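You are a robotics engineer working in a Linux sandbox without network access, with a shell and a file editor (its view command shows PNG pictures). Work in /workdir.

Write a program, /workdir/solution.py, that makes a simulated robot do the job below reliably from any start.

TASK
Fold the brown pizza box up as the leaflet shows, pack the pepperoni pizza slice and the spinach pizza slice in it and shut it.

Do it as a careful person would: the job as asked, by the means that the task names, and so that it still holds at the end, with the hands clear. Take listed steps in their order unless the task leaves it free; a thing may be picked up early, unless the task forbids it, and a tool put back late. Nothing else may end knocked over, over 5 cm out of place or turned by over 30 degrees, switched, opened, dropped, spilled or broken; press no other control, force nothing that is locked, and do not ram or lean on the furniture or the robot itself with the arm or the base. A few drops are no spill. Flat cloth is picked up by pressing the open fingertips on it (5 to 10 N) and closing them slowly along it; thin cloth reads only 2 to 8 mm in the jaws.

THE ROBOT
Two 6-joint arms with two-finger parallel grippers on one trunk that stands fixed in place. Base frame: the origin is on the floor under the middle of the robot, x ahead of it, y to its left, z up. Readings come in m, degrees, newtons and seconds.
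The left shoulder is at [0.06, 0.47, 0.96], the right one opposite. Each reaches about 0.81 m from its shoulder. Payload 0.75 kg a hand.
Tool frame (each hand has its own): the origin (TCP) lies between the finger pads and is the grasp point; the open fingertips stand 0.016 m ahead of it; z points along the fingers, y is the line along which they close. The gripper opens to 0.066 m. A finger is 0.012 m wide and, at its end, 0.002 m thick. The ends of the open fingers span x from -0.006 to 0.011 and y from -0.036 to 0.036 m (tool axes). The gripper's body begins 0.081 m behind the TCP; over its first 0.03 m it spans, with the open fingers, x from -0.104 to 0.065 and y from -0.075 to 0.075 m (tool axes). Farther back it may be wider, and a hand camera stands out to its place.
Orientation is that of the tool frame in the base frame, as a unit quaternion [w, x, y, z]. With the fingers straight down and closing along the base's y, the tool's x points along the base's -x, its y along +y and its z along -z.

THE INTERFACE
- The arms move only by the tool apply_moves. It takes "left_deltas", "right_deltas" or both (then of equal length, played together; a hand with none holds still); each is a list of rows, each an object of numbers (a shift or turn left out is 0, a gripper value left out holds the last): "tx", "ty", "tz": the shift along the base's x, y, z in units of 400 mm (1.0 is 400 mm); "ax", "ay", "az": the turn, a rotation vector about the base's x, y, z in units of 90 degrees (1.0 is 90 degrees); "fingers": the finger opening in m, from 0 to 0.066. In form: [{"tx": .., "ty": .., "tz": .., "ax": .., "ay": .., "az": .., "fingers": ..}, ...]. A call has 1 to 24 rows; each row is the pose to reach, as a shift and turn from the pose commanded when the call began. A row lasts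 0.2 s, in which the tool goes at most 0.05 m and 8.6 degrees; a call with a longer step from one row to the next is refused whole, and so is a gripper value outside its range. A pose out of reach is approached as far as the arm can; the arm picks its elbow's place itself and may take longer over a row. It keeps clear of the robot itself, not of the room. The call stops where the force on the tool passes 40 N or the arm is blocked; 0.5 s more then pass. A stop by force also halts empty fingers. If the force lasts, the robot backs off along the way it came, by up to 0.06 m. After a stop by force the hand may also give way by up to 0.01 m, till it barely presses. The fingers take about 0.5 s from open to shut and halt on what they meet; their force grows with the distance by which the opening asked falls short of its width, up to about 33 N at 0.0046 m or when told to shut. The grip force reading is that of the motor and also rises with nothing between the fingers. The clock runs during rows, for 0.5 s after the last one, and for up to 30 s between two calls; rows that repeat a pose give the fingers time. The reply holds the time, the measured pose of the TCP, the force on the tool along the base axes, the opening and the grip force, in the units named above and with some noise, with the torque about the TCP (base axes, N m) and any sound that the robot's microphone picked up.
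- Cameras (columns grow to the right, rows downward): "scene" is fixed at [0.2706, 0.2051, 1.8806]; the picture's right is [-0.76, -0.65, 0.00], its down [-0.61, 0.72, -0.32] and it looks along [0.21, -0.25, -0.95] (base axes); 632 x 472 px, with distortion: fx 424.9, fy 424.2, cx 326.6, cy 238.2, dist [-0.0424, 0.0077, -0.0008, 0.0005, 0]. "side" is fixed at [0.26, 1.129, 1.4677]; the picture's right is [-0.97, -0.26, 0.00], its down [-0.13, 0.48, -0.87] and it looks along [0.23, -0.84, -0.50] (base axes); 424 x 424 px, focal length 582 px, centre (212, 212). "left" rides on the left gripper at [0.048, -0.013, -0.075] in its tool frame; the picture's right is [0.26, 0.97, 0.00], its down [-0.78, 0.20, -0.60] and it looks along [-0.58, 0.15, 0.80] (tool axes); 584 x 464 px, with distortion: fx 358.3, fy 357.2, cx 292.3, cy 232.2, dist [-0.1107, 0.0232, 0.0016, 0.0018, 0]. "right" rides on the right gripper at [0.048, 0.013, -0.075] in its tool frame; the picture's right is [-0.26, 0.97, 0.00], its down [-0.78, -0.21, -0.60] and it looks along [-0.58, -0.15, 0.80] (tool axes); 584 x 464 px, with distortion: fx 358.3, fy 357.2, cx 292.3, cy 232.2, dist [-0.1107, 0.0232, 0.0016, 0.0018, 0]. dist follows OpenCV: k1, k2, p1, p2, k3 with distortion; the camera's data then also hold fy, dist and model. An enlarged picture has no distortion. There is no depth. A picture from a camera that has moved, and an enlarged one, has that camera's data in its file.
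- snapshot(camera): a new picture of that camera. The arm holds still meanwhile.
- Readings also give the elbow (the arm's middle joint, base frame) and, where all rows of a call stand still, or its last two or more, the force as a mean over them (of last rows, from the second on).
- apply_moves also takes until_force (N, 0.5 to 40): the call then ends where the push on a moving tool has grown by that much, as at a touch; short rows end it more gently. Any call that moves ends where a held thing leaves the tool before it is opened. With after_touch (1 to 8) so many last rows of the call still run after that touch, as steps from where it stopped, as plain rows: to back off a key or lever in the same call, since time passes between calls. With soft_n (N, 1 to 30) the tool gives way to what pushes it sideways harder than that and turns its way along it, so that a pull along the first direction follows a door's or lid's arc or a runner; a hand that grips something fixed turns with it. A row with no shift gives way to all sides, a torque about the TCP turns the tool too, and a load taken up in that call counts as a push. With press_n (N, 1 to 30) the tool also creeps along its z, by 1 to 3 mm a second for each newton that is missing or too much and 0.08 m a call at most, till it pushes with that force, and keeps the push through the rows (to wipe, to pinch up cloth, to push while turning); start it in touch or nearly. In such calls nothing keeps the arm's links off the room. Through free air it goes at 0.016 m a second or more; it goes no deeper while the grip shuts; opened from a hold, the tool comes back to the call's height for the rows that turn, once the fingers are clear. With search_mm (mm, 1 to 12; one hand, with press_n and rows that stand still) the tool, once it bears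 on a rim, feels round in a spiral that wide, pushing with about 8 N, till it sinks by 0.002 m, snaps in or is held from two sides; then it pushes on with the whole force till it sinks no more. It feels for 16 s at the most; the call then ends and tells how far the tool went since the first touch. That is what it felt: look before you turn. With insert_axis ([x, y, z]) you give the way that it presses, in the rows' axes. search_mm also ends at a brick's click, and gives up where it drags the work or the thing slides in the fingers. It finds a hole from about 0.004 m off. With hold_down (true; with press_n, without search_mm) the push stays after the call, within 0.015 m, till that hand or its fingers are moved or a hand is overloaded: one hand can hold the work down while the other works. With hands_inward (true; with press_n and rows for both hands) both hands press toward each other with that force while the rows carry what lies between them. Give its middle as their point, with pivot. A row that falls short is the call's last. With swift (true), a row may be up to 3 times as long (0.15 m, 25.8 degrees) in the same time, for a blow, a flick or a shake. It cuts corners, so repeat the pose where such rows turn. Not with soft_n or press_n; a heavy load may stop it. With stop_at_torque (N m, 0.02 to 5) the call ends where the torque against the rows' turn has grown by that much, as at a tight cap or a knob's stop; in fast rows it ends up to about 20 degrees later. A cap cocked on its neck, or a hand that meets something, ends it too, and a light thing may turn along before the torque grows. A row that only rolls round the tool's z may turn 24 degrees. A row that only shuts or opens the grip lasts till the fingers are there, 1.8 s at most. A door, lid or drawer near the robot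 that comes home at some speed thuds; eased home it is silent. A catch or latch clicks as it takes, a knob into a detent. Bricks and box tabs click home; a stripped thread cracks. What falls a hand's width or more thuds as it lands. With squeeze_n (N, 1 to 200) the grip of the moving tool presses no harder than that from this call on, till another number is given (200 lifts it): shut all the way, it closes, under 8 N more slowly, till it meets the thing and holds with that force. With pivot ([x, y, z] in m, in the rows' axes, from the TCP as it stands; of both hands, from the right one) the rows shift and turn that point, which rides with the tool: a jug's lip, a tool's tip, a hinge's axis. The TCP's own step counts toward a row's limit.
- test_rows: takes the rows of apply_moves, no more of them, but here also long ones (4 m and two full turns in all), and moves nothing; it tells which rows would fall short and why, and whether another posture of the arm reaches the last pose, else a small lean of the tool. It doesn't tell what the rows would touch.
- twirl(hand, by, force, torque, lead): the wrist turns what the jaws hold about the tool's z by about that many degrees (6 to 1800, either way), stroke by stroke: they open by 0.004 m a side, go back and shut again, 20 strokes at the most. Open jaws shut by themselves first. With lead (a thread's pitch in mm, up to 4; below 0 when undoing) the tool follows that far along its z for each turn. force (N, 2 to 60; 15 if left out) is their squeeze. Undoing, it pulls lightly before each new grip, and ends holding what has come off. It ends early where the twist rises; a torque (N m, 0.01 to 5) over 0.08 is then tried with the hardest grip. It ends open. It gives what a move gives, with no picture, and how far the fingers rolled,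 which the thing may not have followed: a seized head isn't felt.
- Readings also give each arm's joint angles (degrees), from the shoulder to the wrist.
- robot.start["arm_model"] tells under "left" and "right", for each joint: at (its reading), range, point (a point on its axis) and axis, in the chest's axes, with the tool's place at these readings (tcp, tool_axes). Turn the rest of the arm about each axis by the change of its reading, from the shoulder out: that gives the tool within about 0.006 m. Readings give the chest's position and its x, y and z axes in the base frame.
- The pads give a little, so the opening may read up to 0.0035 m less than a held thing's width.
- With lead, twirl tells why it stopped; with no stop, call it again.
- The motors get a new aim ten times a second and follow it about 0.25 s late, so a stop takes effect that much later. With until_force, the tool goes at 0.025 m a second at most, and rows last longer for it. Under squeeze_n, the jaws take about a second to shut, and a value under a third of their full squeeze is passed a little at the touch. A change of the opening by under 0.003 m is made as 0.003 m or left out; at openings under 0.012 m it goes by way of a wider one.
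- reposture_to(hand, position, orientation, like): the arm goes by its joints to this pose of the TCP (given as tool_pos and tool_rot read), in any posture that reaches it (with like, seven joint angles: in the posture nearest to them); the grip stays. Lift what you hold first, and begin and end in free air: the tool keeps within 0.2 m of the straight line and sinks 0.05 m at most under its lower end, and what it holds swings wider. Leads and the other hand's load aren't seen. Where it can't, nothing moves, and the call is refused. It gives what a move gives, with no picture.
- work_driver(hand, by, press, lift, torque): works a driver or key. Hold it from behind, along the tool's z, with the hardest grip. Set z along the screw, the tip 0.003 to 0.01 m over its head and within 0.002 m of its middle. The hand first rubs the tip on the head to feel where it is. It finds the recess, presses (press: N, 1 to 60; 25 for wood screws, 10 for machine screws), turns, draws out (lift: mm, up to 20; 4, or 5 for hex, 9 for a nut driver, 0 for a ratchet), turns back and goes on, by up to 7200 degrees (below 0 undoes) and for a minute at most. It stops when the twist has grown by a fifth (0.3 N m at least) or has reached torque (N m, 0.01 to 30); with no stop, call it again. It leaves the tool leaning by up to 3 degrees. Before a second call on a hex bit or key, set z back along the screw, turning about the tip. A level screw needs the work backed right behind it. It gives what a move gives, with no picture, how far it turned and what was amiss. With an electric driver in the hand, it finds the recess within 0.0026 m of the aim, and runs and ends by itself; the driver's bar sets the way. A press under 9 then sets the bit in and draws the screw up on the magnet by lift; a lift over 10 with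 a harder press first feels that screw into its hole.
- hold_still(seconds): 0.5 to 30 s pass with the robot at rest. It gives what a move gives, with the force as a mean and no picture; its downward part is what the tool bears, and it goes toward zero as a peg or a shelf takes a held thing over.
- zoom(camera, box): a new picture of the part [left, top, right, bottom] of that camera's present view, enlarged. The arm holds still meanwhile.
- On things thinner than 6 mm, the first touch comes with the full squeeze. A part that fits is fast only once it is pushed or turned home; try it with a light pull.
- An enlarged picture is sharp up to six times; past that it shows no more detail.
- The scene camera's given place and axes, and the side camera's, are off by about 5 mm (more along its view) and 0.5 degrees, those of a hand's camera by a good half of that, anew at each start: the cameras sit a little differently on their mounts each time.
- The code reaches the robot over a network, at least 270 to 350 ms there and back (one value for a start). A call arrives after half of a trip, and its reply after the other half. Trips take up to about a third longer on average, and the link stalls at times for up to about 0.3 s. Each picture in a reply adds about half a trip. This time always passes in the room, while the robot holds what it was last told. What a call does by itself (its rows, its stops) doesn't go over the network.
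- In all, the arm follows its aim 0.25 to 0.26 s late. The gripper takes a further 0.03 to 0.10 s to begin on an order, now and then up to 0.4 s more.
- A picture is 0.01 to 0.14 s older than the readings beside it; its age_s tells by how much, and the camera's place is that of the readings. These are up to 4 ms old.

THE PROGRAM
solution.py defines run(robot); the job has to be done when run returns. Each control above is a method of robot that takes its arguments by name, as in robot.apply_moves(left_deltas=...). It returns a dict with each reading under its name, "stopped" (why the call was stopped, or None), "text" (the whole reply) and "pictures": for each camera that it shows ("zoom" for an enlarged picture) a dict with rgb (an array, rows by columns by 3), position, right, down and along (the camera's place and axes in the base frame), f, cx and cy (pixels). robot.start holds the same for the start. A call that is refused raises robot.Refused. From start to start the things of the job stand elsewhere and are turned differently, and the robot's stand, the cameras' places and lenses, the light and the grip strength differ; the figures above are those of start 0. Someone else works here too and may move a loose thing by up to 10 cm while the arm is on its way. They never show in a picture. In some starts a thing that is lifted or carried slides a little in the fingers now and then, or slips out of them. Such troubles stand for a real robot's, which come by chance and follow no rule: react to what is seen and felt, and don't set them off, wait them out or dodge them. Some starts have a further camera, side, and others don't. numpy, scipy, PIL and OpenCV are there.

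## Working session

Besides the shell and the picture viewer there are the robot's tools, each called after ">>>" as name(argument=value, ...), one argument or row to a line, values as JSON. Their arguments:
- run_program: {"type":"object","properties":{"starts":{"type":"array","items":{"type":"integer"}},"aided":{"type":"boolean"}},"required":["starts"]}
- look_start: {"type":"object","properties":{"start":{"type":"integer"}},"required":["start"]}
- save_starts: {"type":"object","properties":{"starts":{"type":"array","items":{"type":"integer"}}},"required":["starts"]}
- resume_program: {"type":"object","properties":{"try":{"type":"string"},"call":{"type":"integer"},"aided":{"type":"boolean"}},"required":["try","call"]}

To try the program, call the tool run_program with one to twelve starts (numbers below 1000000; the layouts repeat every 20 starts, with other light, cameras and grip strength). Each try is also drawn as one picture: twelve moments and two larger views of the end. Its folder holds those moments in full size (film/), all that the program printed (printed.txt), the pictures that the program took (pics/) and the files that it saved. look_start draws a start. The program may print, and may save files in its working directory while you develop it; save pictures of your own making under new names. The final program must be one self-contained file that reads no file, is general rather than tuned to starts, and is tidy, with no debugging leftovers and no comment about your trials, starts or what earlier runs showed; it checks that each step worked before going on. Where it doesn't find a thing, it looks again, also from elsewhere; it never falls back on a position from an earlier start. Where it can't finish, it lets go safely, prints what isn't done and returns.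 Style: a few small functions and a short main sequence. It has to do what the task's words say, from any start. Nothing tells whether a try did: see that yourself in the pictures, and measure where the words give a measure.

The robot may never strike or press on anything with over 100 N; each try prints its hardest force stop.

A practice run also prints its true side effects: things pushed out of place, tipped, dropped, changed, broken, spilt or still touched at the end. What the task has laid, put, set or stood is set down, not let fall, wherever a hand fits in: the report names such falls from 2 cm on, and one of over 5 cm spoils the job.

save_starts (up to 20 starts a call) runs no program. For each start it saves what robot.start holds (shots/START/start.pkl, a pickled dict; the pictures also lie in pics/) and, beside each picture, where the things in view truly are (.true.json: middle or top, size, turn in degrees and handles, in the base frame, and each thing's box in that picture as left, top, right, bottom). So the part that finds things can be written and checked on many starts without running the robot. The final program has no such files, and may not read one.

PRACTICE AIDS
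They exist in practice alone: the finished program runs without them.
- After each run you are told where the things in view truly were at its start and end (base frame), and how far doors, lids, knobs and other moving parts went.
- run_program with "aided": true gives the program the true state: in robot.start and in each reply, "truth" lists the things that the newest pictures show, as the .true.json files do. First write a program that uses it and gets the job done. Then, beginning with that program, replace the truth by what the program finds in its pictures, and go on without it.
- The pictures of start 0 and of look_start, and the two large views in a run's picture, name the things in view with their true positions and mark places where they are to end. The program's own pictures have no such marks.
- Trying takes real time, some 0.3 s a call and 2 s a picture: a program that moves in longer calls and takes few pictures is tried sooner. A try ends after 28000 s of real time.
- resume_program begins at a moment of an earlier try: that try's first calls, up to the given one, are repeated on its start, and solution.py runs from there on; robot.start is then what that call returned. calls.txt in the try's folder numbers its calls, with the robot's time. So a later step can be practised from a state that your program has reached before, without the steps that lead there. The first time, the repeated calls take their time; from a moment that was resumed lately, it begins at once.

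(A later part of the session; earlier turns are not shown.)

```bash
cd /workdir; cat dev/job.py dev/flat.py dev/e18.py dev/e20.py dev/e22.py dev/e23.py
```

```text
EDGE = 0.35
CLEAR = 0.88
class Box:
    def __init__(s): s.c, s.yaw, s.folds = A([0, 0, TABLE]), 0., {n: 0. for n in PANELS if n != 'base'}
    def set(s, c=None, yaw=None, folds={}):
        new = Box(); new.c, new.yaw, new.folds = s.c if c is None else A([c[0], c[1], TABLE]), s.yaw if yaw is None else yaw, s.folds | folds
        return new
    def place(s, panel='base'):
        R, t = placed(s.folds)[panel]
        return Rz(s.yaw) @ R, s.c + Rz(s.yaw) @ t
    def point(s, X, Y, Z=0.): return s.c + Rz(s.yaw) @ A([X, Y, Z]) / 1000
    def hold(s, panel, angle, xy, along, flip):
        """the pose of fingers that lie on both faces of a panel at this angle, their tips at xy, pointing along"""
        R, t = s.set(folds={panel: angle}).place(panel)
        return t + R @ A([*xy, 0]) / 1000, frame(R @ A([*along, 0]), flip * R[:, 2])

def look(b, box, tag=''):
    t = peek(b, box.point(0, -85, 20), .7, 'scene', tag)
    if 'brown pizza box' in t: box.c, B = boxframe(t); box.yaw += (angle_of(B)[2] - box.yaw + 180) % 360 - 180
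    box.folds.update(angles(b.reply))
    t = peek(b, box.point(0, -20, 20), .3, 'scene', tag); box.folds.update(angles(b.reply))

def lifted(pose, dz, back=0.): return (pose[0] + dz * UP - back * pose[1][:, 2],) + tuple(pose[1:3]) + (np.zeros(3),)

def begin(b, hand, *options):
    """goes to the start of the path, among these, that suits the arm best"""
    arm = b.arms[hand]
    options = [[lifted(path[0], max(0, CLEAR - path[0][0][2]))] + path for path in options]
    if arm.pos[2] < CLEAR - .005: b.reach(**{hand: (arm.pos + (CLEAR - arm.pos[2]) * UP,)})
    (score, joints), k = max(((arm.posture(path), k) for k, path in enumerate(options)), key=lambda x: x[0][0])
    if score < 1: print('posture', hand, k, round(score, 2))
    if joints is None: raise Failed('out of reach')
    b.travel(hand, options[k][0], joints)
    return k

def drag(b, box, shift):
    R = frame(-UP, Rz(box.yaw) @ A([1, 0, 0]))
    down = at(box.point(0, 0, 3), R, .04)
    b.reach(left=[lifted(down, .03), lifted(down, .01)], step=.02); b.touch('left', TABLE + .003)
    push = A([0, 0, -7])
    b.move(left=[down[:3] + (push,), (down[0] + shift, R, None, push + 3 * unit(shift))], step=.012); show(b, 'drag', ['left'])
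    b.reach(left=lifted((b.left.pos, R, None), .1)); box.c = box.c + shift

def side_path(box, name, flip, Y, over):
    k = 1 if 'left' in name else -1
    grip = lambda a, X=97.5: box.hold(name, a, (k * X, Y), (-k, 0), flip)
    R = grip(45)[1]
    def beside(a, el, depth, gap, w):
        R = grip(el)[1]
        return at(grip(a, 139.6)[0] + depth * R[:, 2] - flip * gap * R[:, 1], R, w, -flip)
    approach = [beside(0, el, depth, .009, .066) for el, depth in ((75, -.07), (75, -.02), (72, .004), (65, .015), (55, .026))]
    closing = [beside(a, 45, .042, gap, w) for a, w, gap in ((0, .066, .008), (0, .046, .002), (8, .036, .002), (16, .026, .002), (26, .015, .002))] + [at(*grip(45))]
    return approach, closing, [at(*grip(a)) for a in np.linspace(45, over, 12)]

def fold_side(b, box, name, Y=-40, over=115, places=[]):
    j = 1 if 'left' in name else -1
    def more(flip, slant):
        grip = lambda a, place=box: at(*place.hold(name, a, (j * 116, Y), (-j, j * slant), flip))
        return [grip(a) for a in (65, 95, 115, 135, 148)], [grip(a) for a in (125, 105, 85)] + [grip(90, place) for place in places]
    paths = [side_path(box, name, flip, Y, over) + more(flip, slant) for flip in (1, -1) for slant in (0, .3)]
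    k = begin(b, 'left', *(sum(p, []) for p in paths)); approach, closing, bending, tilting, back = paths[k]
    b.reach(left=approach[1]); show(b, '', ['left'])
    b.move(left=approach[2:] + closing[:1], step=.012); show(b, '', ['left'])
    b.move(left=closing, step=.004, hold=3, options=dict(squeeze_n=24)); show(b, 'shut', ['left'])
    b.move(left=bending + bending[3:4], degrees=5)
    b.move(left=(None, None, .016), hold=2); b.move(left=tilting[0][:2], step=.01, hold=1); b.move(left=(None, None, 0.), hold=4, options=dict(squeeze_n=200))
    b.move(left=tilting, degrees=5, hold=20); show(b, 'bent', ['left']); peek(b, tilting[0][0], .3)
    b.move(left=back, step=.02, degrees=5)
    release(b, 'left', .04); box.folds[name] = 82
    if places: box.c, box.yaw = places[-1].c, places[-1].yaw

def turning(box, to, n=12):
    """places of the blank on its way round, its middle keeping near the table's edge"""
    start, end = box.point(0, -85), to.point(0, -85)
    for f in np.linspace(0, 1, n + 1):
        yaw = box.yaw + f * (to.yaw - box.yaw); middle = start + f * (end - start)
        middle[0] += (EDGE + .03 - middle[0]) * min(1, 4 * f, 4 - 4 * f)
        yield box.set(middle + Rz(yaw) @ A([0, .085, 0]), yaw)

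def park(b, hand):
    k = 1 if hand == 'left' else -1
    begin(b, hand, [(A([.3, k * .6, 1.]), DOWN, None)])

def grasp(b, hand, squeeze, *options, aside=np.zeros(3)):
    """takes a panel between the fingers, at the first pose of the path that suits the arm best, and returns the rest of it"""
    k = begin(b, hand, *([lifted(path[0], 0, .07)] + path for path in options)); path = options[k]
    down = path[0][0] + aside, path[0][1], .056
    b.reach(**{hand: lifted(down, 0, .05)}); b.snap(hand)
    if not b.move(**{hand: [down, path[0][:2]]}, step=.02): raise Failed('blocked')
    show(b, 'down', [hand])
    b.move(**{hand: (None, None, 0.)}, options=dict(squeeze_n=squeeze), hold=4); show(b, 'shut', [hand])
    return path[1:]

def release(b, hand, width=.03):
    arm = b.arms[hand]
    b.move(**{hand: (None, None, width)}, hold=2)
    b.reach(**{hand: lifted(arm.goal + (None,), 0, .06)}, step=.025)

def slide(b, box, hand, wall, Y, places):
    k = 1 if 'left' in wall else -1
    path = grasp(b, hand, 24, *([at(*place.hold(wall, a, (k * 108, Y), (-k, 0), flip)) for a, place in [(82, box)] + [(96, p) for p in places]] for flip in (1, -1)))
    b.move(**{hand: path}, step=.02, degrees=5, hold=1); show(b, 'slid', [hand])
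    release(b, hand, .05); box.c, box.yaw = places[-1].c, places[-1].yaw

def fold_ear(b, box, hand, ear, over=150):
    k, j = 1 if 'left' in ear else -1, 1 if 'front' in ear else -1
    folds = box.folds; box = box.set(folds={ear.split()[0] + ' side': 88})
    angles = [box.folds[ear]] + list(np.linspace(box.folds[ear] + 5, over, 15)) + list(np.linspace(over, .58 * over, 5))
    path = grasp(b, hand, 24, *([at(*box.hold(ear, a, (k * 118, j * 130), (-k, 0), flip)) for a in angles] for flip in (1, -1)), aside=Rz(box.yaw) @ A([k * .011, 0, 0]))
    b.move(**{hand: path[:15]}, degrees=7.5, hold=14); show(b, 'bent', [hand]); peek(b, path[0][0], .4)
    b.move(**{hand: path[15:]}, degrees=6)
    release(b, hand, .02); folds[ear] = .58 * over

def viewpoint(target, az, height=.17):
    x = -A([np.cos(np.radians(az)), np.sin(np.radians(az)), 0])
    return A(target) + height * UP + (height + .01) * .72 * x, frame(-UP, np.cross(-UP, x)), .066

def both_ways(path):
    return path, [(p, R @ Rz(180), *rest) for p, R, *rest in path]

def press(b, hand, point, R, width, force, flips=2):
    """holds the card down with the fingertips"""
    down = at(point, R, width)
    paths = both_ways([lifted(down, .07), lifted(down, .015), down])[:flips]
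    path = paths[begin(b, hand, *paths)]
    b.move(**{hand: path[:2]}); b.move(**{hand: [path[2], path[2][:3] + (-force * UP,)]}, step=.008); show(b, 'press', [hand])

def let_go(b, hand):
    arm = b.arms[hand]
    b.move(**{hand: [arm.goal + (None, np.zeros(3)), lifted(arm.goal + (None,), .08)]}, step=.025)

def lean(box, az, el, across=True):
    """fingers that point toward this bearing on the box, side by side or one over the other"""
    z = Rz(box.yaw) @ tilt(az, el); y = Rz(box.yaw + az) @ A([0, 1, 0])
    return frame(z, y if across else np.cross(y, z))

def prong(box, point, el, gap, flip, outer):
    """one of two fingers that stand one behind the other, leaning toward the front, with its tip at this point"""
    R = lean(box, -90, el, False) @ Rz(90 - 90 * flip)
    return at(point, R, gap / 1000, np.sign(R[:, 1] @ Rz(box.yaw) @ A([0, outer, 0])))

def raise_front(b, box, X=68):
    def path(flip):
        def under(a):
            R, t = box.set(folds={'front wall': a}).place('front wall'); el = np.clip(a, 45, 60)
            depth = 25 * (a < 50)
            return prong(box, t + R @ A([X, 197 if depth else 175, -1.5]) / 1000 + depth / 1000 * lean(box, -90, el)[:, 2], el, 66, flip, 1)
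        return [prong(box, box.point(X, Y, Z), el, 66, flip, 1) for Y, Z, el in ((217, 70, 62), (217, 15, 56), (213, -12, 48), (186, -25, 45))], [under(a) for a in (0, 15, 30, 45, 60, 75, 90)]
    paths = [path(1), path(-1)]
    approach, rising = paths[begin(b, 'right', *(sum(p, []) for p in paths))]
    b.move(right=approach[:2]); b.snap('right')
    b.move(right=approach[2:], step=.012); show(b, '', ['right']); peek(b, box.point(0, 140, 20), .3)
    b.move(right=rising[:3], step=.01); show(b, '', ['right']); peek(b, box.point(0, 140, 20), .3)
    b.move(right=rising[3:], step=.012, hold=15); show(b); peek(b, box.point(0, 90, 40), .3)
    b.move(right=[rising[5], rising[4], rising[3], lifted(rising[3], .02, .05)], step=.02)

def roll_over(b, box, X=0):
    def path(flip):
        def face(a, psi, el, gap, off=1.5):
            R, t = box.set(folds={'front wall': a, 'wall top': min(psi - 25, 90), 'inner wall': max(psi - 90, 25)}).place('inner wall')
            return prong(box, t + R @ A([X, 182, -off]) / 1000, el, gap, flip, -1)
        first = face(45, 55, 65, 60, 15)
        return [lifted(first, .07), first], [face(*r) for r in ((52, 66, 65, 60), (66, 72, 65, 60), (80, 80, 65, 58), (88, 92, 65, 52), (90, 105, 67, 46), (90, 120, 70, 41), (90, 135, 75, 34), (90, 150, 80, 26), (90, 165, 86, 18), (90, 180, 90, 12))]
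    paths = [path(1), path(-1)]
    rising, rolling = paths[begin(b, 'right', *(p + q for p, q in paths))]
    b.move(right=rising)
    for i in range(0, 10, 2): b.move(right=rolling[i:i + 2], step=.005); show(b, str(i), ['right']); peek(b, box.point(0, 90, 40), .3); b.snap('left')
    b.move(right=(None, None, 0.), options=dict(squeeze_n=30), hold=4); show(b, 'pinched'); peek(b, box.point(0, 90, 40), .3); b.snap('left')
    let_go(b, 'left')
    release(b, 'right', .04)

def shove(b, box, hand, shift):
    arm = b.arms[hand]
    b.move(**{hand: [(None, None, None, arm.push + 4 * unit(shift)), (arm.goal[0] + shift,), (None, None, None, arm.push)]}, step=.015); show(b, 'shoved', [hand])
    box.c = box.c + shift

def strip_path(box, flip, X, el=52):
    def grip(a, psi=0, Y=165):
        return box.set(folds={'front wall': a, 'wall top': psi / 5}).hold('inner wall', psi * .8, (X, Y), (0, -1), flip)
    def beside(a, el, depth, gap, w):
        R = grip(el)[1]
        return at(grip(0, a, 197)[0] + depth * R[:, 2] - flip * gap * R[:, 1], R, w, -flip)
    approach = [beside(0, e, depth, .009, .066) for e, depth in ((75, -.07), (75, -.02), (72, .004), (65, .015), (58, .023))]
    closing = [beside(a, el, depth, gap, w) for a, depth, w, gap in ((0, .03, .066, .008), (0, .03, .05, .002), (10, .032, .038, .002), (20, .032, .027, .002), (32, .032, .016, .002))] + [at(*grip(10, el - 10))]
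    rising = [at(*grip(a, p)) for a, p in ((25, 32), (40, 25), (60, 18), (75, 15), (89, 12))]
    rolling = [at(*grip(a, p)) for a, p in ((70, 40), (50, 60), (30, 80), (15, 102))]
    return approach, closing, rising, rolling, [at(*grip(a, p)) for a, p in ((30, 75), (45, 55))]

def fold_strip(b, box, X=55):
    paths = [strip_path(box, flip, X) for flip in (1, -1)]
    approach, closing, rising, rolling, back = paths[begin(b, 'right', *(sum(p, []) for p in paths))]
    b.move(right=approach[1]); b.move(right=approach[2:] + closing[:1], step=.012); show(b, '', ['right'])
    b.move(right=closing, step=.004, hold=3, options=dict(squeeze_n=200)); show(b, 'shut', ['right']); peek(b, box.point(0, 120, 30), .3)
    b.move(right=rising, degrees=5, step=.015, hold=15); show(b, 'risen', ['right']); peek(b, box.point(0, 120, 30), .3)
    b.move(right=rolling, degrees=5, step=.015, hold=18); show(b, 'rolled', ['right']); peek(b, box.point(0, 120, 30), .3)
    b.move(right=back, degrees=5); release(b, 'right', .03); peek(b, box.point(0, 120, 30), .3)
P0=np.vstack([RIM[n][0] for n in RIM])+[0,0,.003]; N0=np.vstack([RIM[n][1] for n in RIM])
def fitflat(v,c,B,pivot):
    im=gaussian_filter(v.rgb.astype(float),(.8,.8,0)); r,g,b=im[...,0],im[...,1],im[...,2]
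    S=2*r-g-.5*b; green=(g>1.12*r)&(g>25); brown=(r>1.08*g)&(r>70)
    P=c+P0@B.T; N=N0@B.T; x=np.zeros(6)
    def pose(x):
        Q=turn(x[3:]); return Q@v.R,pivot+Q@(v.p-pivot)+x[:3]/1000
    for rng in (45,35,25,18,12,8,5,4,3):
        R,p=pose(x); u=v.project(P,R,p); t=v.project(P+.001*np.cross([0,0,1],N),R,p)-u; n=np.c_[t[:,1],-t[:,0]]; n/=np.linalg.norm(n,axis=1)[:,None]+1e-9
        n*=np.sign(((v.project(P+.001*N,R,p)-u)*n).sum(1))[:,None]
        ok=((P-p)@R[:,2]>.03)&(u>3).all(1)&(u<[580,460]).all(1)
        d=np.arange(-rng-8,rng+8.1,.5); L=u[:,None]+d[:,None]*n[:,None]
        get=lambda I,o=1: map_coordinates(I.astype(float),[L[...,1],L[...,0]],order=o)
        s=get(S); G=(np.roll(s,2,1)-np.roll(s,-2,1))*(np.roll(get(brown,0),6,1))*np.maximum(np.roll(get(green,0),-8,1),np.roll(get(green,0),-15,1)); G[:,:16]=0; G[:,-16:]=0
        k=(G*np.exp(-(d/rng)**2/2)).argmax(1); ok&=G[np.arange(len(k)),k]>25
        tg=u+d[k][:,None]*n
        f=lambda x: np.r_[((v.project(P[ok],*pose(x))-tg[ok])*n[ok]).sum(1),x[:3]/8*rng/4,x[3:]/4*rng/4]
        sol=least_squares(f,x,loss='cauchy',f_scale=rng/4); x=sol.x
    sd=np.sqrt(np.diag(np.linalg.inv(sol.jac.T@sol.jac)))
    return x,sd,ok.sum()
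def calflat(b,h,c,B):
    arm=b.arms[h]; v=View(b.snap(h)); v.p=arm.pos+arm.twist@(v.p-arm.raw[0]); v.R=arm.twist@v.R
    x,sd,n=fitflat(v,c,B,arm.pos); print('cal',h,x.round(1),sd.round(1),n); arm.correct(x[:3]/1000,turn(x[3:]))
def check(arm,path,q=None):
    q=arm.q if q is None else q; Q=[]; last=arm.goal
    for w in path:
        n=int(np.ceil(rows_needed(last,w,.03,5)))
        for f in np.arange(1,n+1)/n:
            p,R=between(last,w,f); q,m=arm.solve(p-arm.shift,arm.twist.T@R,q)
        Q.append(np.r_[q,m*1000]); last=w
    return A(Q).round(0)
def run(robot):
    b=Bot(robot); box=Box(); t=truth(robot.start); box.c,B=boxframe(t); box.yaw=angle_of(B)[2]
    begin(b,'right',[viewpoint(box.point(0,-230),90)]); calflat(b,'right',box.c,B)
    park(b,'right')
    begin(b,'left',[viewpoint(box.point(0,0),-90)]); calflat(b,'left',box.c,B)
    begin(b,'left',[at(box.point(0,0,60),frame(-UP,Rz(box.yaw)@A([1,0,0])),.04)])
    drag(b,box,A([.44-box.c[0],0,0])); look(b,box)
    fold_side(b,box,'right side'); look(b,box)
    slide(b,box,'left','right side',-50,list(turning(box,box.set((.442,.19),-182),14)))
    park(b,'left'); look(b,box); save(b,'s3',box=box.__dict__)
    fold_side(b,box,'left side',Y=-10,places=[box.set((.39,.22),-180)])
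    park(b,'left'); look(b,box); save(b,'s4',box=box.__dict__)
    for side,X in (('right',70),('left',-70)):
        press(b,'right',box.point(X,185,3),lean(box,-90,50,False),0.,5)
        for ear in ('front','back'): fold_ear(b,box,'left',f'{side} {ear} ear',152)
        let_go(b,'right')
    park(b,'right'); look(b,box); save(b,'s5',box=box.__dict__)
    press(b,'left',box.point(0,-50,3),lean(box,90,72)@Rz(180),.045,10,1)
    raise_front(b,box)
    shove(b,box,'left',A([.40,.07,TABLE])-box.c); look(b,box); save(b,'s6',box=box.__dict__)
    roll_over(b,box); park(b,'right'); park(b,'left'); look(b,box); save(b,'s7',box=box.__dict__)
def run(robot):
    b,k=restore(robot,BLOB); box=Box(); box.__dict__=k['box']
    slide(b,box,'left','left side',-20,[box.set((.39,.15),-184),box.set((.40,.05),-188)]); park(b,'left'); look(b,box)
    press(b,'left',box.point(0,-55,3),lean(box,90,72)@Rz(180),.045,9,1); save(b,'s6',box=box.__dict__)
    fold_strip(b,box); save(b,'s7',box=box.__dict__)
    roll_over(b,box); park(b,'right'); park(b,'left'); look(b,box); save(b,'s8',box=box.__dict__)
def strip_path(box, flip, X):
    def slant(el): return box.hold('front wall', el, (X, 0), (0, -1), flip)[1]
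    def beside(a, el, depth, gap, X=X):
        return at(box.hold('front wall', a, (X, 197), (0, -1), flip)[0] + depth * slant(el)[:, 2] - flip * gap * slant(el)[:, 1], slant(el), .066, -flip)
    def corner(a, top, gap=.013, Y=139):
        R, t = box.set(folds={'front wall': a}).place('front wall')
        return at(t + R @ A([10, Y, 1.5]) / 1000, slant(a + top + 10 - top / 20), gap, flip)
    approach = [beside(0, e, depth, .009) for e, depth in ((75, -.07), (75, -.02), (72, .004), (65, .015), (58, .023))]
    lifting = [beside(a, 55, depth, gap) for a, depth, gap in ((0, .03, .008), (0, .03, .002), (10, .034, .002), (20, .04, .002), (32, .044, .002))]
    rising = [beside(45, 60, .046, .002, 30), beside(60, 72, .05, .002, 10), corner(78, 0, .02), corner(89, 0)]
    creasing = [corner(a, top) for a, top in ((55, 0), (28, 10), (22, 30), (20, 50), (18, 72), (16, 92))]
    return approach, lifting, rising, creasing, [corner(30, 70), corner(46, 48)]

def fold_strip(b, box, X=55):
    paths = [strip_path(box, flip, X) for flip in (1, -1)]
    approach, lifting, rising, creasing, back = paths[begin(b, 'right', *(sum(p, []) for p in paths))]
    def tag(push=0): show(b, f'{np.round(push, 1)} {b.right.fingers:.3f}', ['right']); peek(b, box.point(0, 110, 40), .25)
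    b.move(right=approach[1]); b.move(right=approach[2:] + lifting[:1], step=.012)
    b.move(right=lifting + rising, degrees=5, step=.008, hold=15); tag()
    b.move(right=creasing[:2], degrees=5, step=.01); tag()
    b.follow('right', creasing[2:], 10, tag); b.move(right=(None,), hold=12); tag(); b.snap('right')
    b.move(right=[p[:3] + (0 * UP,) for p in back], degrees=5); release(b, 'right', .02); tag()

def roll_over(b, box, X=-5):
    def path(flip):
        def face(a, top, inner, el, clear, off=1.5, Y=186):
            now = box.set(folds={'front wall': a, 'wall top': top, 'inner wall': inner})
            R, t = now.place('inner wall'); tip = t + R @ A([X, Y, -off]) / 1000
            R, t = now.place('wall top'); out = np.cross(Rz(box.yaw)[:, 0], lean(box, -90, el)[:, 2])
            gap = (t + R @ A([X, 144.6, 0]) / 1000 - tip) @ out * 1000 + 1.5
            return prong(box, tip - UP * np.interp(inner, (40, 80), (0, .005)), el, np.clip(gap + clear, 0, 66), flip, -1)
        first = face(42, 42, 2, 65, 70, 15)
        return [lifted(first, .07), first], [face(*r) for r in ((54, 48, 4, 65, 70), (70, 54, 6, 65, 70), (82, 58, 9, 66, 60), (89, 60, 12, 68, 40), (89, 70, 14, 70, 30), (89, 80, 15, 72, 25), (89, 85, 20, 75, 20), (89, 85, 30, 78, 15), (89, 87, 38, 80, 10), (89, 88, 48, 82, 6), (89, 89, 58, 85, 3), (89, 90, 68, 88, 1), (89, 90, 78, 90, 0), (90, 90, 88, 90, 0))]
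    paths = [path(1), path(-1)]
    rising, rolling = paths[begin(b, 'right', *(p + q for p, q in paths))]
    b.move(right=rising); b.move(right=rolling[:2], step=.005)
    def tag(push=0): show(b, f'{np.round(push, 1)} {b.right.fingers:.3f}', ['right']); peek(b, box.point(0, 90, 40), .25)
    b.follow('right', rolling[2:], 14, tag)
    let_go(b, 'left')
    b.move(right=(None, None, 0.), options=dict(squeeze_n=30), hold=4); tag(); save(b,'s8',box=box.__dict__)
    for F in (10,17,24): b.move(right=(None,None,None,-F*UP),hold=4); tag(F)
    b.move(right=(None, None, .03, np.zeros(3)), hold=3); tag()
    release(b, 'right', .05)
def run(robot):
    b,k=restore(robot,BLOB); box=Box(); box.__dict__=k['box']
    fold_strip(b,box); box=box.set((.400,.052),-186); save(b,'s7',box=box.__dict__)
    roll_over(b,box); park(b,'right'); park(b,'left'); look(b,box); save(b,'s9',box=box.__dict__)
def run(robot):
    b,k=restore(robot,BLOB); box=Box(); box.__dict__=k['box']; box=box.set((.405,.056),-183)
    for a in b.arms.values(): a.read(robot.start); a.restart()
    park(b,'left')
    press(b,'right',box.point(-10,93,53),lean(box,-90,90),.05,4)
    for F in (8,14,20,26,0):
        b.move(right=(None,None,None,-F*UP),hold=8); show(b,str(F),['right']); peek(b, box.point(0, 90, 10), .22)
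    let_go(b,'right'); park(b,'right'); peek(b, box.point(0, 90, 10), .22); save(b,'s9',box=box.__dict__)
```

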